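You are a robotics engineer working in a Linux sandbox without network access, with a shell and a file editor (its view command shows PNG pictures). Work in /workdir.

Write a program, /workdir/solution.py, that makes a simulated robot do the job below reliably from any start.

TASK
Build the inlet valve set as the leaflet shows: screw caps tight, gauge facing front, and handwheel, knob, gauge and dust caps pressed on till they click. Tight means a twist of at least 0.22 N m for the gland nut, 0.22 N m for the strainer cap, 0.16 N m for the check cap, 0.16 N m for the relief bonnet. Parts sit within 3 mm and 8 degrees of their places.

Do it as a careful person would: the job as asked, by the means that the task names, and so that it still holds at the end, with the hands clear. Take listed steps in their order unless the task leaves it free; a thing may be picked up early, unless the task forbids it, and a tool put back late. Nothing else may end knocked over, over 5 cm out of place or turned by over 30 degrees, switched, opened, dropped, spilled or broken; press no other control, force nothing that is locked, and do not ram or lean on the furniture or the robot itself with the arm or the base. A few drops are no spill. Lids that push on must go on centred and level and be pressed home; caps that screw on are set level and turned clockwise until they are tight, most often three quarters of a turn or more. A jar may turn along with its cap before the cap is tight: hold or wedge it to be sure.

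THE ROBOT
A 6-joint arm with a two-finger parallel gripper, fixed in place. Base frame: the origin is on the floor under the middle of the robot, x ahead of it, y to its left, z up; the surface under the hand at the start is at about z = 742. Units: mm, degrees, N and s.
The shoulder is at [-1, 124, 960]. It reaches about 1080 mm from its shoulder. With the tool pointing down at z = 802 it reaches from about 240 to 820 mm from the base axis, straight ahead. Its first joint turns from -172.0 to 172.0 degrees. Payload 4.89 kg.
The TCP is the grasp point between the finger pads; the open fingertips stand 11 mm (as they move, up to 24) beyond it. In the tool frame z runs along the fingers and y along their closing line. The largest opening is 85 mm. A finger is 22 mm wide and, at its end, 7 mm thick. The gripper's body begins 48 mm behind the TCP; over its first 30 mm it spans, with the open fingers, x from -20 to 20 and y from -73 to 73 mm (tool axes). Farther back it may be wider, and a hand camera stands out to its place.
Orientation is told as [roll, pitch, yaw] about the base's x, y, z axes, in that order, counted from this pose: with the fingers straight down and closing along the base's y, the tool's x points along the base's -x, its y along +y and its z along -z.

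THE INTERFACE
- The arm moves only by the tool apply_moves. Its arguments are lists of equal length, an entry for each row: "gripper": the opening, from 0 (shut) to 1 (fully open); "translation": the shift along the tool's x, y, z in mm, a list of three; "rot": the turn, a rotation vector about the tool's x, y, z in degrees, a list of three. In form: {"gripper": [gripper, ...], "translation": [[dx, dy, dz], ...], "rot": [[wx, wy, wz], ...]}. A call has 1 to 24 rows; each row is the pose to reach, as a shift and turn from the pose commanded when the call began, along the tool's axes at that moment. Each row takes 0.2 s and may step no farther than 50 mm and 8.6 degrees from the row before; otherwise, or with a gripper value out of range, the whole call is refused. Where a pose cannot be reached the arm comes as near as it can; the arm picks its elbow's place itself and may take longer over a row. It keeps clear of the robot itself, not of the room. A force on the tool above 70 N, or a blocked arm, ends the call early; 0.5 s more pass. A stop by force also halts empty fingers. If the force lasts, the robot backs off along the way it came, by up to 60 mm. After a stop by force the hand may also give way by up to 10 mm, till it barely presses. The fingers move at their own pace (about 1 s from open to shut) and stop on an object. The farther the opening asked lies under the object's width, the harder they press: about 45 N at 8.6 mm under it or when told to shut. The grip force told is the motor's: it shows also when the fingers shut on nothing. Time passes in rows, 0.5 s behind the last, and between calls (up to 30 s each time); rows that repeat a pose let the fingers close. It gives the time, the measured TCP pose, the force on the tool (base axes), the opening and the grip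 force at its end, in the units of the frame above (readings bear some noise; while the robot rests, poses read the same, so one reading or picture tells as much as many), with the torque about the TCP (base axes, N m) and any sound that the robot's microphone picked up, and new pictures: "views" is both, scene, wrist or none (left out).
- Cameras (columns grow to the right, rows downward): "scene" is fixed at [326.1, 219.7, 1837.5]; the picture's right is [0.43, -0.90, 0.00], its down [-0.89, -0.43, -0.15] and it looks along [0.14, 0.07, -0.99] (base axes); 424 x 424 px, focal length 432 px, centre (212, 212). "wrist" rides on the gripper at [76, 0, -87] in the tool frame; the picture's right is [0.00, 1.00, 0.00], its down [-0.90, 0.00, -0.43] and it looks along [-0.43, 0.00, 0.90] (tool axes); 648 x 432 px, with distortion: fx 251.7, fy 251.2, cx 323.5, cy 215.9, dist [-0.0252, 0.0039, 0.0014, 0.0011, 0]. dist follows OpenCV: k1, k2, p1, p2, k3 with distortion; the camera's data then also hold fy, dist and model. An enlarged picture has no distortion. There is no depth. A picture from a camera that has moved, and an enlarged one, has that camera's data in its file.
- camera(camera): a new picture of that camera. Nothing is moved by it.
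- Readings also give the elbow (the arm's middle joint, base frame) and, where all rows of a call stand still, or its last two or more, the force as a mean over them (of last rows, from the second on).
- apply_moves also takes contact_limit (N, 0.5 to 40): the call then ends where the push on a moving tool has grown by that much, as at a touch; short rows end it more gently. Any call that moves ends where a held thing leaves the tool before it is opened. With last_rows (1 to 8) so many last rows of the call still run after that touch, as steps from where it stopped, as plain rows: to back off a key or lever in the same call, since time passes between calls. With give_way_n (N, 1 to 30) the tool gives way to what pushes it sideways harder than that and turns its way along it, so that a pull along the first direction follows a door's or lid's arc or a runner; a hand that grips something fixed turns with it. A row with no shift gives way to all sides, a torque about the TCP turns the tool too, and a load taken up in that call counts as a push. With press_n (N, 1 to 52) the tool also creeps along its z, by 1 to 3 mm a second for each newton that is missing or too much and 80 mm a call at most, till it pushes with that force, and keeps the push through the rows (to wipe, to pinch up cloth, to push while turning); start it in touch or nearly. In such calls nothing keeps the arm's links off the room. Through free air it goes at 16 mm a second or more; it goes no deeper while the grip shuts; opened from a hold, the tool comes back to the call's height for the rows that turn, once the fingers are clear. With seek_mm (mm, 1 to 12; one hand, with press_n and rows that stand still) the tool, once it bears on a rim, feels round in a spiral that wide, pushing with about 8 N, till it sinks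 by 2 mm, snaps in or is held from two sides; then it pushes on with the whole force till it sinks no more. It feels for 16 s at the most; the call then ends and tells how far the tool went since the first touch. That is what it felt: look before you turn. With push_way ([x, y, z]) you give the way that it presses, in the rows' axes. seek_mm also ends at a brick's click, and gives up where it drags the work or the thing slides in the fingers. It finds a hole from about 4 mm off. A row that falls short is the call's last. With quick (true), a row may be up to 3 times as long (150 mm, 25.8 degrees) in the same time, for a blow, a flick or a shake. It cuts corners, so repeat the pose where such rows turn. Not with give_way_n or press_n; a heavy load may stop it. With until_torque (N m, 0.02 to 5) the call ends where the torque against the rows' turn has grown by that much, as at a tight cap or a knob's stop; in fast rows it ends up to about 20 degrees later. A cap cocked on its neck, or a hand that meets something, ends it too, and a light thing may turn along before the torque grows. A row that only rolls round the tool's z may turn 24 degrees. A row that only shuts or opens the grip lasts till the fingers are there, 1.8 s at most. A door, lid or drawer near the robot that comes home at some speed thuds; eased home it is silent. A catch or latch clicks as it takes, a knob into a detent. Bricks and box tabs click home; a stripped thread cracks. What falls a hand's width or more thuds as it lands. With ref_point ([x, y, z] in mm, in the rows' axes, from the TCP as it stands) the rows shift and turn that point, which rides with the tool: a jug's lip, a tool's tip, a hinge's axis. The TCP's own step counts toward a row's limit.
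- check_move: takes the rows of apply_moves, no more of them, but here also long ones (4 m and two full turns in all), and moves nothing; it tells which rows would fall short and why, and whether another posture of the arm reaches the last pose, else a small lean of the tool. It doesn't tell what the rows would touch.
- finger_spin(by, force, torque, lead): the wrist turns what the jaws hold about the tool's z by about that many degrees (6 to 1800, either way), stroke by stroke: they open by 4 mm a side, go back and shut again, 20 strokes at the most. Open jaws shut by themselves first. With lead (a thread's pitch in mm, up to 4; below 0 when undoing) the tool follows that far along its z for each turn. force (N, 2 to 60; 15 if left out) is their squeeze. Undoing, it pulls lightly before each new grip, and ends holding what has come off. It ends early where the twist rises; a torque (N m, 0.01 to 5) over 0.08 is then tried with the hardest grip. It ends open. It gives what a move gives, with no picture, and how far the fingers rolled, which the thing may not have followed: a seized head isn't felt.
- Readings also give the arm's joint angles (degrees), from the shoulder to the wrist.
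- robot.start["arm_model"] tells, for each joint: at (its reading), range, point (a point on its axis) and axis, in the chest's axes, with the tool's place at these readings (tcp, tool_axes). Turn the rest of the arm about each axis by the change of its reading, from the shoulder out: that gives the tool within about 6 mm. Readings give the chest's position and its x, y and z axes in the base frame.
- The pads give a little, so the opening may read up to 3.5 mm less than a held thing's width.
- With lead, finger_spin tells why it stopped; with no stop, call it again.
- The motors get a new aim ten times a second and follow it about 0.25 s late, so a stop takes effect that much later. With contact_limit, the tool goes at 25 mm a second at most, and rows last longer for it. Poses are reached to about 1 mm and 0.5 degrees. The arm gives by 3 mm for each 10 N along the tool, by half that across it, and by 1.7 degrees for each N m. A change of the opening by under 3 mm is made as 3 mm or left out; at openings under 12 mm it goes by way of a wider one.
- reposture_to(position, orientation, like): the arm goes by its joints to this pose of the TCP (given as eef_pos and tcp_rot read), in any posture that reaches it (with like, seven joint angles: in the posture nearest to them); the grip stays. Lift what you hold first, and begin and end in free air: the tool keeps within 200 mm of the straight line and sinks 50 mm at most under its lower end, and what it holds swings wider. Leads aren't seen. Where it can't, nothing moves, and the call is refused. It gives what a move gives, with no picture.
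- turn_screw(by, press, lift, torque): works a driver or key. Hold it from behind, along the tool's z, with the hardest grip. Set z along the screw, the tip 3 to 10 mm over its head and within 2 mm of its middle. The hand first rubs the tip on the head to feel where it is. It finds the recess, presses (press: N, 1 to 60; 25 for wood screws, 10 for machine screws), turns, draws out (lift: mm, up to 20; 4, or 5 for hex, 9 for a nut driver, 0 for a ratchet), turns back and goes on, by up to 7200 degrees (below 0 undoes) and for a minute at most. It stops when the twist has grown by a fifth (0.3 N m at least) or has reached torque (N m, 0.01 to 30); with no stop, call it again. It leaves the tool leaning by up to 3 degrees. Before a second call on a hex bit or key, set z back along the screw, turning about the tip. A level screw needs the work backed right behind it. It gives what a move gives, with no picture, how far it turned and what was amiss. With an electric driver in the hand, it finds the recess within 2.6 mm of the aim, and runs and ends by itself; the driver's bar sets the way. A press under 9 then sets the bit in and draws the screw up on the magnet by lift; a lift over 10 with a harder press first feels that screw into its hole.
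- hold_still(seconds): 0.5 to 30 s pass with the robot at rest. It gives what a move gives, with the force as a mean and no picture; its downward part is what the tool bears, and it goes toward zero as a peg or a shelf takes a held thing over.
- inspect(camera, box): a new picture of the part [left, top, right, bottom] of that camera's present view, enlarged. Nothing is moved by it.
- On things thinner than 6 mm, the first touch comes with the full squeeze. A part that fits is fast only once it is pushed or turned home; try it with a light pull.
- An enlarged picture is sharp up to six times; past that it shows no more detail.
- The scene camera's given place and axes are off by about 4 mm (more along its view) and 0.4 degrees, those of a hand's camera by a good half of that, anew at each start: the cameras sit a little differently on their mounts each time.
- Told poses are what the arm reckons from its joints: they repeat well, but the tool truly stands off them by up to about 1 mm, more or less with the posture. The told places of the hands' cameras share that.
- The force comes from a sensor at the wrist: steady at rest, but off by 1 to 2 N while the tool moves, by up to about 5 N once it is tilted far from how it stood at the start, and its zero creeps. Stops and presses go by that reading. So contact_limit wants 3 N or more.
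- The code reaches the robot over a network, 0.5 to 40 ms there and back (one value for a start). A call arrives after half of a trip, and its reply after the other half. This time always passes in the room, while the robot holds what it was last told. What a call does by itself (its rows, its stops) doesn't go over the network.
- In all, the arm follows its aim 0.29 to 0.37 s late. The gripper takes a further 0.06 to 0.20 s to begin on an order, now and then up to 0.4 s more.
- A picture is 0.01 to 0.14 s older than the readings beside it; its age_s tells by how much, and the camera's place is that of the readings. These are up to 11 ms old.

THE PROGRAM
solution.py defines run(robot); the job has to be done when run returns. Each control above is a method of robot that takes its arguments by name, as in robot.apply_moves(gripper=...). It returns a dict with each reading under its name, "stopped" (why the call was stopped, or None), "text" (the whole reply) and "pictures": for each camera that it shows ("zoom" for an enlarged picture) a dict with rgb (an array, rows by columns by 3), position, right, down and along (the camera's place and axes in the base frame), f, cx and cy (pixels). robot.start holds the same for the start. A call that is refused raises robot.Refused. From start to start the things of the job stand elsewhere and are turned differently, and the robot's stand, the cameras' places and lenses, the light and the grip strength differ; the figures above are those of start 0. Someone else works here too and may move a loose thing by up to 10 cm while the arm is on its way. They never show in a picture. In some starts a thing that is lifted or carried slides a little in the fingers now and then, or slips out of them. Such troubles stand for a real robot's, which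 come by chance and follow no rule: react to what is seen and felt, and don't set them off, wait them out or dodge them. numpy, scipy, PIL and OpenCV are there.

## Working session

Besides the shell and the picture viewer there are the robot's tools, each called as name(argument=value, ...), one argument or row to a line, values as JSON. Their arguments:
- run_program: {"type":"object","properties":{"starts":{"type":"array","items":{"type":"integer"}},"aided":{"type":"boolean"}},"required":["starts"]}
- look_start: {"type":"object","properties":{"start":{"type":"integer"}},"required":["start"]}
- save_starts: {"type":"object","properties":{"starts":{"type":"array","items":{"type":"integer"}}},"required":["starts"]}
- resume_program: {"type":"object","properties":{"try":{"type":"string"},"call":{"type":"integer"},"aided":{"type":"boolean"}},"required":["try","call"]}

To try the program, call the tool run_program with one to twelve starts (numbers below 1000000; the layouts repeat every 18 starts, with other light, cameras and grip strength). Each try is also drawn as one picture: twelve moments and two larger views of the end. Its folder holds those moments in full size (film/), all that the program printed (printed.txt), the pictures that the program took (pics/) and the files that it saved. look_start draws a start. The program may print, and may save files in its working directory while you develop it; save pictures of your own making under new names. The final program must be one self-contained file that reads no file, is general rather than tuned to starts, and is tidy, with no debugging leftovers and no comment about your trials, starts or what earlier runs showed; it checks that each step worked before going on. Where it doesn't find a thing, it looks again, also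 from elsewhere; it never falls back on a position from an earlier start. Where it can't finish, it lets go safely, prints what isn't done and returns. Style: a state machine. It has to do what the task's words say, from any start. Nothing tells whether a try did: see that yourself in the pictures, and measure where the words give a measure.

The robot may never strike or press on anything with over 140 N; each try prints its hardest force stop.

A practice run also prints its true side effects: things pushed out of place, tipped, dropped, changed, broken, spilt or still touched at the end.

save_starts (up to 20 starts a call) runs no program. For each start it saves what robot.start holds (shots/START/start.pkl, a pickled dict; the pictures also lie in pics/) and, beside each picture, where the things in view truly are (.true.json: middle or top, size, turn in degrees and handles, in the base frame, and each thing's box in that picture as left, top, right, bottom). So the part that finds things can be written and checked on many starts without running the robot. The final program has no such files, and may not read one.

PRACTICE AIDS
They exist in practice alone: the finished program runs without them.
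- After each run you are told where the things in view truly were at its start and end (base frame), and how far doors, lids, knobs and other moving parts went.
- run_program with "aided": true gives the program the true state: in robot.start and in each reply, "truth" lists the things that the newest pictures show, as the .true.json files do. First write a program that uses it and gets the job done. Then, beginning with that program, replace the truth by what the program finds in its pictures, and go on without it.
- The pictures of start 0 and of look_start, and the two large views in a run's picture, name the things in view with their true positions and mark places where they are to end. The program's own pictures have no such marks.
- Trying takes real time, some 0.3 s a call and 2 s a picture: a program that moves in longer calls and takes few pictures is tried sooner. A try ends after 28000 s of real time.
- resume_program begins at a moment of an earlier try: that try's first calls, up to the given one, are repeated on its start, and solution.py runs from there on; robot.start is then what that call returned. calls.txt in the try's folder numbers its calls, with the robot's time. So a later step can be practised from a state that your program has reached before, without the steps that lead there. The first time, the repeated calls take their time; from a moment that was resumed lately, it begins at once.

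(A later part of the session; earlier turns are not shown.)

```bash
cd /workdir && ls -la . src dev runs && cat src/a_geom.py src/b_shape.py src/c_parts.py
```

```text
.:
total 72
drwxr-xr-x  8 agent agent  4096 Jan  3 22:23 .
drwxr-xr-x 22 root  root   4096 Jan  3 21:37 ..
drwxr-xr-x  2 agent agent  4096 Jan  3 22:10 dev
drwxr-xr-x  2 agent agent  4096 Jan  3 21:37 pics
-rwxr-xr-x  1 agent agent   123 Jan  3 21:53 py
drwxr-xr-x 12 agent agent  4096 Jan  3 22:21 runs
drwxr-xr-x 20 agent agent  4096 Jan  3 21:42 shots
-rwxr-xr-x  1 agent agent   203 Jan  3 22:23 show
-rw-r--r--  1 agent agent 29542 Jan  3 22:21 solution.py
drwxr-xr-x  2 agent agent  4096 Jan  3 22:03 src
drwxr-xr-x  3 agent agent  4096 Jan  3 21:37 start0

dev:
total 40
drwxr-xr-x 2 agent agent 4096 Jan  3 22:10 .
drwxr-xr-x 8 agent agent 4096 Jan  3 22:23 ..
-rw-r--r-- 1 agent agent 2737 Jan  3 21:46 base.py
-rw-r--r-- 1 agent agent 4349 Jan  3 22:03 exp1.py
-rw-r--r-- 1 agent agent 5351 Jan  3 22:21 exp2.py
-rw-r--r-- 1 agent agent 2937 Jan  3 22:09 lib.py
-rw-r--r-- 1 agent agent  606 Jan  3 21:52 mosaic.py
-rw-r--r-- 1 agent agent 1502 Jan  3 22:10 proxy.py

runs:
total 48
drwxr-xr-x 12 agent agent 4096 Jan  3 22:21 .
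drwxr-xr-x  8 agent agent 4096 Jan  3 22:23 ..
drwxr-xr-x  3 agent agent 4096 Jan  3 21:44 002_start2
drwxr-xr-x  4 agent agent 4096 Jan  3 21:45 003_start0
drwxr-xr-x  4 agent agent 4096 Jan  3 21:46 004_start0
drwxr-xr-x  4 agent agent 4096 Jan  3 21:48 005_start1
drwxr-xr-x  4 agent agent 4096 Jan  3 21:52 006_start0
drwxr-xr-x  4 agent agent 4096 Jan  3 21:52 006_start13
drwxr-xr-x  4 agent agent 4096 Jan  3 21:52 006_start15
drwxr-xr-x  4 agent agent 4096 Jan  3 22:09 007_start1
drwxr-xr-x  4 agent agent 4096 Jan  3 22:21 008_start1
drwxr-xr-x  4 agent agent 4096 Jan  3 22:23 009_start1

src:
total 40
drwxr-xr-x 2 agent agent 4096 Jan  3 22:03 .
drwxr-xr-x 8 agent agent 4096 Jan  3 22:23 ..
-rw-r--r-- 1 agent agent 2639 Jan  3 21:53 a_geom.py
-rw-r--r-- 1 agent agent 4496 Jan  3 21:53 b_shape.py
-rw-r--r-- 1 agent agent 2717 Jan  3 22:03 c_parts.py
-rw-r--r-- 1 agent agent 7874 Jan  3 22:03 d_view.py
-rw-r--r-- 1 agent agent 4963 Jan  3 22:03 f_arm.py
"""Builds the inlet valve set as its leaflet shows.

The job is a state machine (class Job, at the end of this file). It finds the board, calibrates
the wrist camera on the valve body and surveys the loose parts. Then it goes through the leaflet's
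steps: locate a part, stand it up if need be, pick it, measure it in the fingers, fit it, verify it.
Lengths are in mm, angles in degrees, forces in N and torques in N m.
"""
import itertools
from dataclasses import dataclass, field

import cv2
import numpy as np
from scipy import ndimage
from scipy.spatial.transform import Rotation

# ---------------------------------------------------------------------------------- geometry

X, Y, Z = np.eye(3)
DOWN = np.diag([-1.0, 1.0, -1.0])


def unit(vector):
    vector = np.asarray(vector, float)
    return vector / np.maximum(np.linalg.norm(vector, axis=-1, keepdims=True), 1e-9)


def length(vector):
    return np.linalg.norm(vector, axis=-1)


def turn(rotvec):
    """The matrix of a rotation vector."""
    return cv2.Rodrigues(np.radians(np.asarray(rotvec, float)))[0]


def rotvec(matrix):
    return Rotation.from_matrix(matrix).as_rotvec(degrees=True)


def angle_between(a, b):
    return np.degrees(np.arctan2(length(np.cross(a, b)), np.dot(a, b)))


def swing(a, b):
    """The least rotation that takes direction a to direction b."""
    return turn(unit(np.cross(a, b) + 1e-9 * X) * angle_between(a, b))


def heading(vector):
    return np.degrees(np.arctan2(vector[1], vector[0]))


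def wrap(angle):
    return (angle + 180.0) % 360.0 - 180.0


class Pose:
    """A rigid transform: place p and axes R."""

    def __init__(self, p=(0, 0, 0), R=None):
        self.p = np.array(p, float)
        self.R = np.eye(3) if R is None else np.array(R, float)

    def __matmul__(self, other):
        return Pose(self(other.p), self.R @ other.R)

    def __call__(self, points):
        return np.asarray(points, float) @ self.R.T + self.p

    @property
    def axis(self):
        return self.R[:, 2]

    def inverse(self):
        return Pose(-self.p @ self.R, self.R.T)

    def local(self, points):
        return (np.asarray(points, float) - self.p) @ self.R

    def shifted(self, offset):
        return Pose(self.p + offset, self.R)

    def turned(self, rotation, pivot):
        return Pose(pivot + rotation @ (self.p - pivot), rotation @ self.R)

    def nudged(self, change):
        """This pose shifted by change[:3] and turned by change[3:], in its own axes."""
        return self @ Pose(change[:3], turn(change[3:]))


def corners(low, high):
    return np.array(list(itertools.product(*zip(low, high))), float)


# ------------------------------------------------------------------------------------ shapes


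class Solid:
    """A body of revolution, given by its closed profile of (radius, height) corners."""

    CELL = 0.1

    def __init__(self, profile, pose=None):
        self.profile = np.array(profile, float)
        self.pose = pose or Pose()
        self.low = self.profile[:, 1].min() - 1
        self.radius, self.top = self.profile.max(0)
        cells = np.round((self.profile - [0, self.low]) / self.CELL).astype(np.int32)
        section = cv2.fillPoly(np.zeros(cells.max(0)[::-1] + 10, np.uint8), [cells], 1)
        self.section = cv2.erode(section, np.ones((5, 5), np.uint8)) > 0

    def contains(self, points):
        """Which of the points (in the solid's own axes) lie in the material."""
        rows = np.clip((points[..., 2] - self.low) / self.CELL + 0.5, 0, self.section.shape[0] - 1)
        columns = np.minimum(np.hypot(points[..., 0], points[..., 1]) / self.CELL + 0.5, self.section.shape[1] - 1)
        return self.section[rows.astype(int), columns.astype(int)]

    def hides(self, points, eye):
        """Which of the points this solid hides from the eye."""
        points, eye = self.pose.local(points), self.pose.local(eye)
        rays = unit(eye - points)
        middle = (self.low + self.top) / 2 * Z
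        bound = np.hypot(self.radius, self.top - middle[2])
        nearest = ((middle - points) * rays).sum(1)
        near = (length(points + nearest[:, None] * rays - middle) < bound) & (nearest > -bound)
        steps = np.maximum(nearest[near, None] - bound, 0) + np.arange(0.6, 2 * bound, 1.2)
        hidden = np.zeros(len(points), bool)
        hidden[near] = self.contains(points[near, None] + steps[..., None] * rays[near, None]).any(1)
        return hidden

    def edges(self, eye, spacing):
        """Points and tangents on the rims, and on the outline as seen from the eye."""
        eye = self.pose.local(eye)
        points, tangents = [], []
        for (r, z), (next_r, next_z) in zip(self.profile, np.roll(self.profile, -1, 0)):
            if r > 0:
                around = np.linspace(0, 2 * np.pi, int(2 * np.pi * r / spacing) + 4, endpoint=False)
                cos, sin = np.cos(around), np.sin(around)
                points.append(np.column_stack([r * cos, r * sin, np.full_like(cos, z)]))
                tangents.append(np.column_stack([-sin, cos, 0 * cos]))
            if next_z - z < 2.4 or r == 0:
                continue
            grazing = (r + (eye[2] - z) * (next_r - r) / (next_z - z)) / max(np.hypot(*eye[:2]), 1e-6)
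            for side in (-1, 1) if abs(grazing) < 0.9 else ():
                around = np.arctan2(eye[1], eye[0]) + side * np.arccos(grazing)
                outward = np.array([np.cos(around), np.sin(around), 0])
                start, end = r * outward + z * Z, next_r * outward + next_z * Z
                count = int(length(np.cross(end - start, unit(eye))) / spacing * 1.5) + 1
                points.append(start + (np.arange(count)[:, None] + 0.5) / count * (end - start))
                tangents.append(np.tile(unit(end - start), (count, 1)))
        return self.pose(np.vstack(points)), np.vstack(tangents) @ self.pose.R.T

    def hulls(self):
        """Convex sets of points that together fill the solid's outline."""
        around = np.linspace(0, 2 * np.pi, 20, endpoint=False)
        ring = np.column_stack([np.cos(around), np.sin(around), 0 * around])
        return [self.pose(np.vstack([r * ring + z * Z, next_r * ring + next_z * Z]))
                for (r, z), (next_r, next_z) in zip(self.profile, self.profile[1:]) if next_z > z and r > 0]


class Shape:
    """A thing made of solids."""

    def __init__(self, *solids):
        self.solids = solids
        self.hulls = [hull for solid in solids for hull in solid.hulls()]
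        self.skin = np.vstack(self.hulls)
        self.height = self.skin[:, 2].max()
        self.radius = length(self.skin[:, :2]).max()
        self.middle = self.height / 2 * Z

    def hides(self, points, eye):
        return np.any([solid.hides(points, eye) for solid in self.solids], 0)

    def edges(self, eye, spacing):
        """Points and tangents on the edges that show from the eye."""
        points, tangents = map(np.vstack, zip(*(solid.edges(eye, spacing) for solid in self.solids)))
        seen = ~self.hides(points, eye)
        return points[seen], tangents[seen]


def lathe(*profile):
    return Shape(Solid(profile))


# ------------------------------------------------------------------- the kit and the leaflet

PORTS = {name: np.array([66.0 * k, 0, 0]) for k, name in enumerate(("stop", "filter", "check", "relief", "gauge"), -2)}
NIPPLES = {"inlet": np.array([-99.0, -46, 0]), "drain": np.array([99.0, -46, 0])}
SITES = {**PORTS, **NIPPLES}
PORT_TOP = 66.0
PORT = lathe((20.6, 49), (20.1, 50.3), (15.5, 50.3), (16.2, 52.3), (16.2, 64.3), (14.7, 66), (12.2, 66),
             (10.9, 64.5), (10.9, 46))
NIPPLE = lathe((14.3, 34), (14.1, 42.5), (10.3, 42.5), (10.4, 54.5), (8.9, 56), (6.7, 56), (6.7, 42.5))
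BODY = Shape(*(Solid((PORT if name in PORTS else NIPPLE).solids[0].profile, Pose(at)) for name, at in SITES.items()))


def tube(inner, outer, height, chamfer):
    return lathe((inner + chamfer, 0), (outer - chamfer, 0), (outer, chamfer), (outer, height - chamfer),
                 (outer - chamfer, height), (inner + chamfer, height), (inner, height - chamfer), (inner, chamfer))


def coil(inner, outer, height):
    return lathe((inner, 0), (outer, 0), (outer, height), (inner, height))


def plunger(height):
    return lathe((0, 0), (9.3, 0), (10.3, 1), (10.3, 10), (4, 10), (4, height - 2), (2.7, height), (0, height))


SHAPES = dict(
    bush=tube(4.8, 10.2, 16, 1.1),
    basket=lathe((0, 0), (9.3, 0), (10.3, 1), (10.3, 33), (9.3, 34), (8, 34), (8, 2), (0, 2)),
    poppet=plunger(34), piston=plunger(52),
    spindle=lathe((0, 0), (2.8, 0), (4.2, 2), (4.2, 7), (10.2, 7), (10.2, 19), (5, 19), (5, 43), (3.4, 43.5), (3.4, 51), (2.5, 52), (0, 52)),
    seal=lathe((12, 0), (15.2, 0), (15.2, 5), (11.2, 5)),
    cspring=coil(4.7, 6.6, 28), rspring=coil(4.7, 7.7, 33),
    collar=tube(4.6, 9.7, 8, 1),
    nut=lathe((17, 0), (19.6, 0), (19.6, 27.5), (18.6, 28.5), (5.6, 28.5), (5.6, 24), (17, 24)),
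    scap=lathe((17, 0), (19.6, 0), (19.6, 22), (14.7, 22), (14.7, 35), (13.7, 37), (0, 37), (0, 34), (12, 34), (12, 19), (17, 19)),
    ccap=lathe((17, 0), (19.6, 0), (19.6, 17), (12.8, 17), (12.8, 36.5), (11.8, 38.5), (0, 38.5), (0, 35), (10, 35), (10, 14), (17, 14)),
    bonnet=lathe((17, 0), (19.6, 0), (19.6, 19), (14.2, 19), (14.2, 52.5), (12.5, 54.5), (3.7, 54.5), (3.7, 62), (2.8, 63), (0, 63), (0, 50), (11, 50), (11, 14), (17, 14)),
    wheel=lathe((4, 0), (20.6, 0), (20.7, 10), (0, 14), (0, 9), (4, 9)),
    knob=lathe((4, 0), (16.6, 0), (16.5, 13), (14.5, 16), (0, 16), (0, 9), (4, 9)),
    gauge=Shape(Solid([(0, 0), (9, 0), (10.3, 1.5), (10.3, 14), (15.2, 14), (15.2, 22), (6, 23), (6, 32), (0, 32)]),
                Solid([(0, -11), (25, -11), (25, 10), (22.3, 11), (0, 11)], Pose([0, 0, 56], turn(90 * X)))),
    dust=lathe((11, 0), (13.2, 0), (13.2, 17), (12.2, 18), (0, 18), (0, 15), (11, 15)),
)
```

```bash
cd /workdir && cat src/d_view.py src/f_arm.py
```

```text
# ----------------------------------------------------------------------- pictures and fitting


def fingertip(gap):
    """How far the fingertips stand beyond the TCP at an opening: they swing on links."""
    return np.sqrt(57.5 ** 2 - (gap / 2 - 5.5) ** 2) - 33.3


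def finger_boxes(gap):
    """The fingers and their links as boxes (low and high corner) in the tool's axes."""
    half, tip = gap / 2, fingertip(gap)
    boxes = [((-11, half, tip - 38), (11, half + 7.5, tip)),
             ((-11, half + 2, tip - 38), (11, half + 12, tip - 18)),
             ((-14, half + 1, tip - 50), (14, half + 21, tip - 32)),
             ((-20, 0.6 * half, -80), (20, max(half + 31, 62), tip - 50))]
    mirror = np.array([1, -1, 1])
    return [np.sort(np.array(box) * side, 0) for box in boxes for side in (1, mirror)]


def tool_pose(reply):
    return Pose(reply["eef_pos"], Rotation.from_euler("xyz", reply["tcp_rot"], degrees=True).as_matrix() @ DOWN)


class View:
    """A picture with its camera's pose and lens, and the hand as it stood in it."""

    def __init__(self, picture, mount=np.zeros(6), tool=None, gap=85.0):
        axes = np.column_stack([picture["right"], picture["down"], picture["along"]])
        self.told = Pose(picture["position"], Rotation.from_matrix(axes).as_matrix())
        self.pose = self.told.nudged(mount)
        self.focal = np.array([picture["f"], picture.get("fy", picture["f"])])
        self.centre = np.array([picture["cx"], picture["cy"]]) - 0.5
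        self.radial = picture["dist"][:2] if "dist" in picture else None
        self.rgb, self.tool, self.gap = picture["rgb"], tool, gap
        self.size = np.array(self.rgb.shape[1::-1])
        self.blurred = {}

    def tones(self, blur):
        """Log brightness, redness and yellowness; the last two hardly change in shadows."""
        if blur not in self.blurred:
            red, green, blue = cv2.split(np.log(cv2.GaussianBlur(self.rgb.astype(np.float32), (0, 0), blur) + 6))
            self.blurred[blur] = cv2.merge([(red + green + blue) / 3, red - green, (red + green) / 2 - blue])
        return self.blurred[blur]

    def project(self, points, pose=None):
        local = (pose or self.pose).local(points)
        flat = local[..., :2] / np.maximum(local[..., 2:], 1.0)
        if self.radial is not None:
            square = np.minimum((flat ** 2).sum(-1, keepdims=True), 4.0)
            flat = flat * (1 + self.radial[0] * square + self.radial[1] * square ** 2)
        return flat * self.focal + self.centre

    def scale(self, point):
        """Pixels for each mm at a point."""
        return self.focal[0] / max(self.pose.local(point)[2], 1.0)

    def sees(self, points, margin=3):
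        """Which of the points are in the picture and not behind a finger."""
        pixels = self.project(points)
        seen = ((pixels > margin) & (pixels < self.size - 1 - margin)).all(-1)
        if self.tool is not None:
            eye = self.tool.local(self.pose.p)
            rays = self.tool.local(points[seen]) - eye + 1e-9
            free = np.ones(len(rays), bool)
            for low, high in finger_boxes(self.gap):
                ends = (low - 0.7 - eye) / rays, (high + 0.7 - eye) / rays
                enter, leave = np.minimum(*ends).max(1), np.maximum(*ends).min(1)
                free &= (enter > leave) | (enter > 1) | (leave < 0)
            seen[seen] = free
        return seen


def sample(image, pixels):
    pixels = np.float32(pixels)
    return cv2.remap(image, pixels[..., 0], pixels[..., 1], cv2.INTER_LINEAR, borderMode=cv2.BORDER_REPLICATE)


class Trace:
    """The edges of a posed shape in one view, with the picture's edges found across each of their points."""

    def __init__(self, view, shape, pose, reach, covers=()):
        self.view = view
        self.scale = view.scale(pose(shape.middle))
        points, tangents = shape.edges(pose.local(view.pose.p), max(0.9, 3.5 / self.scale))
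        seen = view.sees(pose(points))
        for cover, place in covers:
            seen &= ~cover.hides(place.local(pose(points)), place.local(view.pose.p))
        self.points = points[seen]
        if not seen.any():
            return
        self.pixels = view.project(pose(self.points))
        along = unit(view.project(pose(self.points + 0.1 * tangents[seen])) - self.pixels)
        self.normals = along[:, ::-1] * [1, -1]
        half = int(reach * self.scale) + 3
        across = np.arange(-half - 1, half + 2)
        line = self.pixels[:, None] + across[:, None] * self.normals[:, None]
        blur = 1.3 if self.scale > 5 else 0.8
        tones = sum(sample(view.tones(blur), line + k * blur * along[:, None]) for k in (-1.5, 0, 1.5)) / 3
        slope = length((tones[:, 2:] - tones[:, :-2]) * np.float32([1, 1.6, 1.3])) * blur
        before, peak, after = slope[:, :-2], slope[:, 1:-1], slope[:, 2:]
        self.strength = ((peak > before) & (peak >= after)) * peak ** 2 / (peak ** 2 + 0.08 ** 2)
        self.offsets = across[2:-2] + np.clip((after - before) / (2 * (2 * peak - before - after) + 1e-9), -1, 1)

    def match(self, moved, width):
        """For points moved across by some pixels: the offset of the edge near each, and how firm it is."""
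        width = np.hypot(width * self.scale, 0.6)
        weights = self.strength * np.exp(-0.5 * ((self.offsets - moved[:, None]) / width) ** 2)
        total = weights.sum(1) + 1e-9
        return (weights * self.offsets).sum(1) / total, np.minimum(total, 1.0)


def align(shape, views, place, slack, widths, covers=(), camera=None):
    """Finds the change, each entry within about its slack, that lays the shape's edges on those in the views.

    place(change) gives the shape's pose and camera(change, view) that of a camera. The edges are
    sought within each of the widths in turn. Returns the change and the share of edges found.
    """
    slack = np.asarray(slack, float)
    free = np.diag(slack)[slack > 0]
    amount = np.zeros(len(free))
    share = 0.0
    for width in widths:
        change = amount @ free
        for view in views if camera else ():
            view.pose = camera(change, view)
        traces = [Trace(view, shape, place(change), 3 * width, covers) for view in views]
        traces = [trace for trace in traces if len(trace.points) > 5]
        if not traces:
            return change, 0.0
        trials = [(trial, place(trial)) for trial in change + 1e-3 * free]
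        slopes = []
        for trace in traces:
            pixels = [trace.view.project(pose(trace.points), camera and camera(trial, trace.view))
                      for trial, pose in trials]
            slopes.append(1e3 * ((np.array(pixels) - trace.pixels) * trace.normals).sum(2).T)
        step = np.zeros(len(free))
        for narrowing in np.linspace(1.0, 0.6, 8):
            normal, target, found = np.eye(len(free)), -amount, []
            for trace, slope in zip(traces, slopes):
                offsets, firmness = trace.match(slope @ step, width * narrowing)
                weights = firmness / (9 * ((width * trace.scale) ** 2 + 0.4))
                normal = normal + slope.T @ (slope * weights[:, None])
                target = target + slope.T @ (weights * offsets)
                found.append(firmness)
            step = np.linalg.solve(normal, target)
        amount = amount + step
        share = np.concatenate(found).mean()
    return amount @ free, share


def fit(shape, views, pose, slack, widths=(1.5, 0.8, 0.4, 0.2), axes=np.eye(3), covers=()):
    """Refines a pose; slack limits its shifts along and turns about the axes. Also gives the share of edges found."""
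    pivot = pose(shape.middle)

    def place(change):
        return pose.turned(turn(axes @ change[3:]), pivot).shifted(axes @ change[:3])

    change, share = align(shape, views, place, slack, widths, covers)
    return place(change), share


# --------------------------------------------------------------------------------- the robot


class Setback(Exception):
    """Something didn't go as planned; the job recovers and tries again."""


class Arm:
    """Moves the tool to poses in the base frame and keeps the newest readings."""

    WIDEST = 85.0

    def __init__(self, robot):
        self.robot = robot
        self.read(robot.start)
        self.aim = self.pose
        self.opening = min(self.gap, self.WIDEST)

    def read(self, reply):
        self.reply = reply
        self.pose = tool_pose(reply)
        self.gap = reply["finger_gap"]
        self.force = np.array(reply["ft_force"])
        self.torque = np.array(reply["ft_torque"])
        return reply

    def rest(self, seconds=0.5):
        return self.read(self.robot.hold_still(seconds=seconds))

    def rows(self, poses):
        steps = [self.aim.inverse() @ pose for pose in poses]
        return dict(gripper=[float(self.opening / self.WIDEST)] * len(steps),
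                    translation=[step.p.tolist() for step in steps],
                    rot=[rotvec(step.R).tolist() for step in steps])

    def resume(self):
        """Reckons the commanded pose from the measured one and from how far the arm gives."""
        self.aim = self.pose.shifted(self.pose.R @ (-self.force @ self.pose.R * [0.15, 0.15, 0.3]) * (length(self.force) > 3))

    def follow(self, poses, **options):
        """Runs rows of poses; tells why they were stopped, if they were."""
        for first in range(0, len(poses), 24):
            batch = poses[first:first + 24]
            reply = self.read(self.robot.apply_moves(**self.rows(batch), **options))
            self.aim = batch[-1]
            if reply["stopped"] or "press_n" in options:
                self.resume()
            if reply["stopped"]:
                return reply["stopped"]
        return None

    @staticmethod
    def angles(pose):
        """Roll, pitch and yaw, with the yaw on the branch that the wrist joint can reach."""
        roll, pitch, yaw = Rotation.from_matrix(pose.R @ DOWN).as_euler("xyz", degrees=True)
        middle = heading(pose.p) - 10
        return np.array([roll, pitch, middle + wrap(yaw - middle)])

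    def path(self, start, goal, stride):
        """Rows on the straight way between two poses, starting and ending gently."""
        first, last = self.angles(start), self.angles(goal)
        count = int(1.5 * max(length(goal.p - start.p) / stride, np.abs(last - first).sum() / 8.4)) + 1
        shares = np.arange(1, count + 1) / count
        return [Pose(start.p + share * (goal.p - start.p),
                     Rotation.from_euler("xyz", first + share * (last - first), degrees=True).as_matrix() @ DOWN)
                for share in shares ** 2 * (3 - 2 * shares)]

    def move(self, *goals, stride=45, **options):
        """Goes through the goals on straight lines and comes to rest."""
        poses = [pose for start, goal in zip((self.aim, *goals), goals) for pose in self.path(start, goal, stride)]
        stopped = self.follow(poses + [goals[-1]] * 2, **options)
        if stopped:
            raise Setback(f"a move was stopped: {stopped}")
        if length(self.pose.p - self.aim.p) > 3 + 0.35 * length(self.force):
            self.resume()
            raise Setback("a pose is out of reach")

    def slide(self, offset, stride, **options):
        """Shifts the tool at an even pace; tells why it was stopped, if it was."""
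        count = int(np.ceil(length(offset) / stride + 1e-6))
        return self.follow([self.aim.shifted(offset * (k + 1) / count) for k in range(count)], **options)

    def grip(self, opening):
        self.opening = float(np.clip(opening, 0, self.WIDEST))
        return self.follow([self.aim] * 3)


class Eye:
    """The wrist camera."""

    def __init__(self, arm):
        self.arm = arm
        self.mount = np.zeros(6)
        self.wide = View(arm.robot.start["pictures"]["wrist"])
        self.on_tool = arm.pose.inverse() @ self.wide.told

    def view(self, picture):
        return View(picture, self.mount, self.arm.pose, self.arm.gap)

    def glance(self):
        return self.view(self.arm.robot.camera(camera="wrist")["pictures"]["wrist"])

    def zoom(self, points):
        """An enlarged view that holds the points."""
        pixels = self.wide.project(points, self.arm.pose @ self.on_tool.nudged(self.mount))
        low, high = np.clip([pixels.min(0), pixels.max(0)], 0, self.wide.size)
        half = np.maximum((high - low) / 2, 34)
        centre = np.clip((low + high) / 2, half, self.wide.size - half)
        box = np.round(np.concatenate([centre - half, centre + half])).astype(int).tolist()
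        return self.view(self.arm.robot.inspect(camera="wrist", box=box)["pictures"]["zoom"])

    def close_up(self, shape, pose, margin):
        return self.zoom((pose(shape.skin[::3])[:, None] + margin * np.vstack([np.eye(3), -np.eye(3)])).reshape(-1, 3))
```

```bash
cd /workdir && cat dev/lib.py dev/proxy.py dev/exp1.py dev/exp2.py; cat py show
```

```text
import glob,pickle,sys,time,json
sys.path.insert(0,'/workdir')
from dev.mosaic import mosaic
PIXEL_SHIFT=0.5
exec(compile(''.join(open(f).read() for f in sorted(glob.glob('/workdir/src/*.py'))),'all.py','exec'))
np.set_printoptions(precision=2,suppress=True,linewidth=200)
def draw(view,items,im=None,up=1):
    if im is None: im=cv2.resize(view.rgb,None,fx=up,fy=up,interpolation=cv2.INTER_CUBIC)
    for shape,pose in items:
        pts,_=shape.edges(pose.local(view.pose.p),max(.3,5/up/view.scale(pose.p))); pts=pose(pts); pts=pts[view.sees(pts)]
        for u,v in (view.project(pts)+.5)*up-.5: cv2.circle(im,(int(u*16),int(v*16)),10,(255,0,255),-1,cv2.LINE_AA,4)
    return im
def load(run):
    o,yaw,T,out=pickle.load(open(f'/workdir/runs/{run}/data.pkl','rb'))
    return Pose(o,turn(yaw*Z)),T,[(n,View(p,tool=tool_pose(r),gap=r['finger_gap'])) for n,p,t,r in out]
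def energy(items,rs,zs,cover=None):
    E=np.zeros((len(zs),len(rs))); N=E+1e-6
    a=np.linspace(0,2*np.pi,72,endpoint=False); ring=np.column_stack([np.cos(a),np.sin(a),0*a]); tg=np.column_stack([-np.sin(a),np.cos(a),0*a])
    for v,pose in items:
        t=v.tones(0.9)
        for i,z in enumerate(zs):
            P=rs[:,None,None]*ring+z*Z
            uv=v.project(pose(P)); al=unit(v.project(pose(P+.1*tg))-uv); n=al[...,::-1]*[1,-1]
            g=length((sample(t,uv+.7*n)-sample(t,uv-.7*n))*[1,1.6,1.3]); h=length((sample(t,uv+.7*al)-sample(t,uv-.7*al))*[1,1.6,1.3])
            g=np.maximum(g-2*h,0); ok=v.sees(pose(P))
            E[i]+=(ok*g/(g+.12)).sum(1); N[i]+=ok.sum(1)
    return E/N
def show_energy(E,rs,zs,prof=None,S=30):
    from scipy import ndimage as nd
    pk=(E==nd.maximum_filter(E,(15,5)))&(E>0.35*E.max())
    print(' '.join('(%.2f,%.1f):%.2f'%(rs[j],zs[i],E[i,j]) for i,j in zip(*np.nonzero(pk))))
    im=cv2.resize(E[::-1]/E.max(),(int((rs[-1]-rs[0])*S),int((zs[-1]-zs[0])*S)))
    im=cv2.applyColorMap(np.uint8(255*im),cv2.COLORMAP_INFERNO)
    if prof is not None: cv2.polylines(im,[np.int32([[(r-rs[0])*S,(zs[-1]-z)*S] for r,z in prof])],False,(0,255,0))
    return im
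def truth(i):
    T=json.load(open(f'/workdir/shots/{i%18}/pics/000_scene.true.json'))['things']
    s=[np.array(t['centre']) for t in T if t['name']=='fibre seal']
    o=(s[0]+s[1])/2; o[2]-=11.5
    return Pose(o,turn(heading(s[1]-s[0])*Z)),T
class Run:
    def __init__(s,name):
        s.d=f'/workdir/runs/{name}'; s.log,s.notes=pickle.load(open(s.d+'/log.pkl','rb')); s.by={l[0]:l for l in s.log}
    def view(s,n,mount=np.zeros(6)):
        kind=s.by[n][1]; fs=sorted(glob.glob(f'{s.d}/pics/*_%s.json'%('zoom' if kind=='inspect' else 'wrist')),key=lambda x:int(x.split('/')[-1].split('_')[0]))[kind!='inspect':]
        f=fs[[l[0] for l in s.log if l[1]==kind and l[2]['camera']=='wrist'].index(n)]; p=json.load(open(f)); p['rgb']=cv2.imread(f[:-4]+'png')[...,::-1].copy()
        r=s.by[n][3]; return View(p,np.array(mount),tool_pose(r),r['finger_gap'])


import pickle as _pickle, time as _time
class _Proxy:
    def __init__(s,robot):
        s._r=robot; s.start=robot.start; s.Refused=robot.Refused; s.n=0; s.log=[]; s.truth={}; s.verbose=False; s.frame=Pose()
        s._note(robot.start); s.last=robot.start
    def _note(s,o):
        names={t['name'] for t in o.get('truth') or []}
        for n in names: s.truth[n]=[t for t in o['truth'] if t['name']==n]
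    def __getattr__(s,name):
        def call(**kw):
            s.n+=1
            o=getattr(s._r,name)(**kw); s._note(o)
            if 'eef_pos' in o: s.last=o
            opts={k:v for k,v in kw.items() if k not in('gripper','translation','rot')}
            s.log.append((s.n,name,opts,{k:v for k,v in {**s.last,**o}.items() if k!='pictures'}))
            if s.verbose and 'eef_pos' in o:
                std=('time','eef_pos','tcp_rot','ft_force','ft_torque','finger_gap','grasp_force','joint angles','elbow','chest position','chest axes','text','pictures','truth',"joints allow a turn about the tool's z of")
                print('   #',s.n,name[:5],opts or '',np.round(s.frame.local(o['eef_pos']),1).tolist(),o['tcp_rot'][2],'F',o['ft_force'],'Tz',o['ft_torque'][2],'gap',o['finger_gap'],o['grasp_force'],{k:(v[:150] if isinstance(v,str) else v) for k,v in o.items() if k not in std and v is not None and k!='mean force' and not k.startswith('stopped in')} or '')
            return o
        return call
    def dump(s,extra=None): _pickle.dump((s.log,extra),open('log.pkl','wb'))
NAMES=dict(bush='seat bush',basket='strainer basket',poppet='check poppet',piston='relief piston',spindle='tap spindle',cspring='check spring',rspring='relief spring',collar='spring collar',nut='gland nut',scap='strainer cap',ccap='check cap',bonnet='relief bonnet',wheel='tap handwheel',knob='test knob')
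def run(robot):
    r=_Proxy(robot); notes=[]
    try: go(r,notes)
    finally: r.dump(notes)
def go(r,notes):
    T=r.start['truth']; s=[np.array(t['centre']) for t in T if t['name']=='fibre seal']
    B=Pose((s[0]+s[1])/2-11.5*Z,turn(heading(s[1]-s[0])*Z))
    arm=Arm(r); eye=Eye(arm)
    att=lambda yaw,tilt=0: B.R@turn((90+yaw)*Z)@turn(-tilt*Y)@DOWN
    body=B@Pose([0,155,0]); views=[]
    for px,dy,tilt,h in((0,0,0,150),(-100,0,0,70),(0,-85,0,70),(0,0,0,60),(0,85,0,70),(100,0,0,70)):
        R=att(dy,tilt); c=body([px,0,66]); arm.move(Pose(c-R[:,2]*h-R[:,0]*20,R)); w=160 if h==150 else 55 if px else 40
        views.append(eye.zoom(body(corners([px-w,-65 if px else -40,66],[px+w,25,66]))))
    ch,sh=align(BODY,views,lambda c:body.nudged(c[:6]),[5,5,5,0,0,1,3,3,3,.3,.3,.3],(3,2,1.5,.8,.4,.2),camera=lambda c,v:v.told.nudged(c[6:]))
    print('cal',np.round(ch,2),sh); body=body.nudged(ch[:6]); eye.mount=ch[6:]
    r.verbose=True
    for g in (0,24):
        arm.opening=g
        arm.move(Pose(body([0 if g else 13.5,0,66+24+10]),att(0)))
        arm.slide(-20*Z,1,contact_limit=4); arm.rest()
        dz=arm.pose.p[2]-fingertip(arm.gap)-body([0,0,66])[2]; print('touch dz',dz, 'vs truth',arm.pose.p[2]-66-B.p[2])
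        arm.move(arm.aim.shifted(20*Z))
    body=body.shifted(dz*Z); eye.mount[:3]+=eye.on_tool.R.T@(-dz*Z)
    print('mount',eye.mount.tolist(),'body',body.p.tolist(),heading(body.R[:,0]))
    def travel(goal):
        z=max(B.p[2]+190,goal.p[2]); up=lambda p:Pose([*p.p[:2],z],p.R)
        arm.move(up(arm.aim),up(goal),goal)
    def note(kind,n,v,pose): notes.append((kind,n,r.n,eye.mount.copy(),pose.p,pose.R))
    for n,site,tip,width,seat in [('bush','stop',10,20.4,50),('basket','filter',23,20.6,46),('poppet','check',22,8,46),('piston','relief',32,8,46),('spindle','stop',28,10,50),
            ('seal','filter',0.8,30.4,66),('seal','gauge',0.8,30.4,66),('cspring','check',14,13,56),('rspring','relief',16,15.4,56),('collar','relief',1.5,19.4,89)]:
        S=SHAPES[n]; print('==',n); r.verbose=False
        c=s[site=='gauge'] if n=='seal' else np.array([t for t in T if t['name']==NAMES[n]][0]['centre'])
        if n!='seal': c=np.array(r.truth[NAMES[n]][0]['centre'])
        pose=Pose(c-S.middle); R=att(0 if n not in('spindle','poppet') else 60)
        arm.opening=width+14
        travel(Pose(pose.p+(S.height+24+35)*Z,R))
        v=eye.close_up(S,pose,8); p2,sh=fit(S,[v],pose,[5,5,.5,0,0,0]); print('seen',np.round(p2.p-pose.p,2),round(sh,2)); pose=p2; note('table',n,v,pose)
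        r.verbose=True
        arm.move(Pose(pose.p+(tip+fingertip(width))*Z,R),stride=15); arm.grip(width-5)
        held=arm.pose.inverse()@pose
        arm.move(arm.aim.shifted(40*Z),stride=15); r.verbose=False
        target=body@Pose(SITES[site]); top=98 if n in('rspring','collar') else 80
        travel(Pose(target.p+(top+12+held.p[2])*Z,att(0)))
        v=eye.close_up(S,arm.pose@held,5); p2,sh=fit(S,[v],arm.pose@held,[2,.5,.7,.5,4,0],axes=arm.pose.R); note('hand',n,v,p2)
        h2=arm.pose.inverse()@p2; print('held',np.round(held.p,2),np.round(h2.p,2),np.round(np.degrees(h2.axis[:2]),1),round(sh,2)); held=h2
        v=eye.zoom(target(corners([-22,-22,50],[22,22,66]))); t2,sh=fit(PORT,[v],target,[2,2,0,0,0,0],(.8,.4,.2),covers=[(S,p2)]); print('port',np.round(t2.p-target.p,2),round(sh,2)); note('port',site,v,t2)
        r.verbose=True
        d=t2.p-p2.p; arm.move(arm.aim.shifted([d[0],d[1],0]))
        low=max(seat-4,66.5-tip-2)
        arm.slide((d[2]+low)*Z,1.5,contact_limit=4); arm.rest()
        print('depth',np.round(t2.local((arm.pose@held).p),2))
        arm.move(arm.pose.shifted(.3*Z)); arm.grip(width+10); r.verbose=False
        arm.move(Pose(target.p+(top+24+25)*Z,att(0)))
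        v=eye.zoom(target(corners([-22,-22,50],[22,22,top]))); note('after',n,v,t2)
        print('true',[(np.round(t2.local(t['centre'])-S.middle,1),t['tilt']) for t in r.truth[NAMES.get(n,'fibre seal')]])
    arm.move(Pose(B([0,0,200]),att(0))); r.apply_moves(**arm.rows([arm.aim]),views='both'); print(r.n)
NAMES=dict(bush='seat bush',basket='strainer basket',poppet='check poppet',piston='relief piston',spindle='tap spindle',cspring='check spring',rspring='relief spring',collar='spring collar',nut='gland nut',scap='strainer cap',ccap='check cap',bonnet='relief bonnet',wheel='tap handwheel',knob='test knob')
def run(robot):
    r=_Proxy(robot); notes=[]
    try: go(r,notes)
    finally: r.dump(notes)
def go(r,notes):
    if 'wrist' not in (r.start.get('pictures') or {}): r.start['pictures']=r.camera(camera='wrist')['pictures']
    arm=Arm(r); eye=Eye(arm)
    eye.mount=np.array([-2.57, 1.37, 1.30, 0.0844, -0.027, 0.2056]); body=Pose([688.87, 294.47, 745.3],turn(-53.268*Z)); B=body@Pose([0,-155,0]); r.frame=body
    att=lambda yaw,tilt=0: B.R@turn((90+yaw)*Z)@turn(-tilt*Y)@DOWN
    def travel(goal):
        z=max(B.p[2]+200,goal.p[2]); up=lambda p:Pose([*p.p[:2],z],p.R)
        arm.move(up(arm.aim),up(goal),goal)
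    def note(kind,n,v,pose): notes.append((kind,n,r.n,eye.mount.copy(),pose.p,pose.R))
    def trim(goal):
        for k in range(3):
            e=goal.p-arm.pose.p; print('  err',np.round(e,2),np.round(rotvec(goal.R@arm.pose.R.T),2))
            if length(e[:2])<.15: break
            arm.move(arm.aim.shifted(e))
    def pick(n,c,tip,width,yaw=0,squeeze=9):
        S=SHAPES[n]; print('==',n); r.verbose=False
        pose=Pose(np.array(c)-S.middle,B.R); R=att(yaw); arm.opening=width+16
        travel(Pose(pose.p+(S.height+24+45)*Z,R))
        v=eye.close_up(S,pose,8); p2,sh=fit(S,[v],pose,[5,5,.5,0,0,0]); print('seen',np.round(p2.p-pose.p,2),round(sh,2)); pose=p2; note('table',n,v,pose)
        arm.move(Pose(pose.p+(tip+fingertip(width))*Z,R),stride=15); arm.grip(width-squeeze); print('gap',arm.gap,arm.reply['grasp_force'])
        held=arm.pose.inverse()@pose
        arm.move(arm.aim.shifted(40*Z),stride=15); return held
    def over(n,held,site,top,yaw=0):
        S=SHAPES[n]; target=body@Pose(SITES[site])
        travel(Pose(target.p+(top+18+held.p[2])*Z,att(yaw)))
        v=eye.close_up(S,arm.pose@held,5); p2,sh=fit(S,[v],arm.pose@held,[1,.5,.5,.1,.3,0],axes=arm.pose.R); note('hand',n,v,p2)
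        h2=arm.pose.inverse()@p2; print('held',np.round(held.p,2),np.round(h2.p,2),np.round(np.degrees(h2.axis[:2]),1),round(sh,2)); held=h2
        v=eye.zoom(target(corners([-22,-22,40],[22,22,66]))); t2,sh=fit(PORT if site in PORTS else NIPPLE,[v],target,[2,2,0,0,0,0],(.8,.4,.2),covers=[(S,p2)]); print('port',np.round(t2.p-target.p,2),round(sh,2)); note('port',site,v,t2)
        if n in('wheel','knob'): t2=target
        d=t2.p-p2.p; g=arm.pose.shifted([d[0],d[1],-15]); arm.move(g); r.verbose=True
        return held,t2
    p0=Pose(body([0,0,150]),att(0)); arm.move(p0)
    def err(): return np.round(B.R.T@(arm.pose.p-arm.aim.p),1).tolist()
    print('rest',err(),[(arm.rest(1),err())[1] for k in range(4)])
    for ax in(0,1):
        print('steps',ax,[(arm.follow([arm.aim.shifted(B.R[:,ax]*d)]*2),err()[ax])[1] for d in[.3]*8+[-.3]*8])
    print('down',[(arm.slide(-6*Z,1.5),err())[1] for k in range(5)])
    print('up',[(arm.slide(6*Z,1.5),err())[1] for k in range(5)])
    arm.opening=45; t=body(SITES['filter'])
    travel(Pose(t+(81+23.5)*Z,att(0))); r.verbose=True; arm.grip(25)
    for k in range(5):
        if arm.slide(-3*Z,1,contact_limit=12) and arm.force[2]>25: break
    arm.rest(); arm.grip(45); r.verbose=False
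    for n,c,site,tip,width,top in[('nut',[319,465,759],'stop',12,39,108),('scap',[520,512,764],'filter',8,39,82),('ccap',[539,219,764],'check',6,39,86)]:
        held=pick(n,c,tip,width,60 if n!='nut' else 0); held,t=over(n,held,site,top,0 if n!='scap' else 90)
        depth=lambda:print('depth',np.round(t.local((arm.pose@held).p),2))
        arm.slide((48-top-3)*Z,1.5,contact_limit=6); depth()
        if n=='ccap': arm.slide(-10*Z,1,contact_limit=10); depth()
        arm.follow([arm.aim@Pose(R=turn(10*k*Z)) for k in range(1,10)],press_n=8,until_torque=.3); depth()
        for k in range(2):
            o=arm.read(r.finger_spin(by=1440,force=25,torque=.3,lead=1.5)); arm.resume(); print(o['time'],o['text'].split('chest axes')[1].split('\n')[1:],o['text'].split('time:')[0]); depth()
            if o['stopped']: break
        arm.grip(width+12)
        r.verbose=False; arm.move(arm.aim.shifted(70*Z)); travel(Pose(t.p+160*Z,att(0))); v=eye.zoom(t(corners([-22,-22,50],[22,22,100]))); note('after',n,v,t)
        print('true',[(np.round(t.local(x['centre'])-SHAPES[n].middle,1),x['tilt']) for x in r.truth[NAMES[n]]])
    for n,c,site,tip,width,top,yaw,name in[('wheel',[478,568,752],'stop',1.5,41,108,90,'tap handwheel'),('gauge',[891,15,787.5],'gauge',48,22,71,90,'pressure gauge'),('dust',B([-333,67,9]),'inlet',5,26,56,0,'dust cap')]:
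        held=pick(n,c,tip,width,yaw); held,t=over(n,held,site,top,yaw)
        depth=lambda:print('depth',np.round(t.local((arm.pose@held).p),2))
        arm.slide(-25*Z,1.5,contact_limit=5); depth()
        for k in range(7):
            arm.slide(-2*Z,1)
            if arm.force[2]>38: break
        depth(); arm.move(arm.pose); arm.grip(width+12)
        r.verbose=False; arm.move(arm.aim.shifted(70*Z)); travel(Pose(t.p+190*Z,att(0))); v=eye.zoom(t(corners([-22,-22,50],[22,22,130]))); note('after',n,v,t)
        print('true',[(np.round(t.local(x['centre'])-SHAPES[n].middle,1),x['tilt']) for x in r.truth.get(name,[])])
#!/bin/bash
export PYTHONPATH=$PYTHONPATH:/workdir OMP_NUM_THREADS=1 OPENBLAS_NUM_THREADS=1
cd /workdir; exec python3 "$@"
#!/bin/bash
d=/workdir/runs/${1:-$(ls /workdir/runs|tail -1)}
sed "s/the force on the tool changed by as much as was asked.*/TOUCH/; s/[][,'{}]//g; s/  */ /g" $d/printed.txt | grep . | cut -c1-${2:-300}
```

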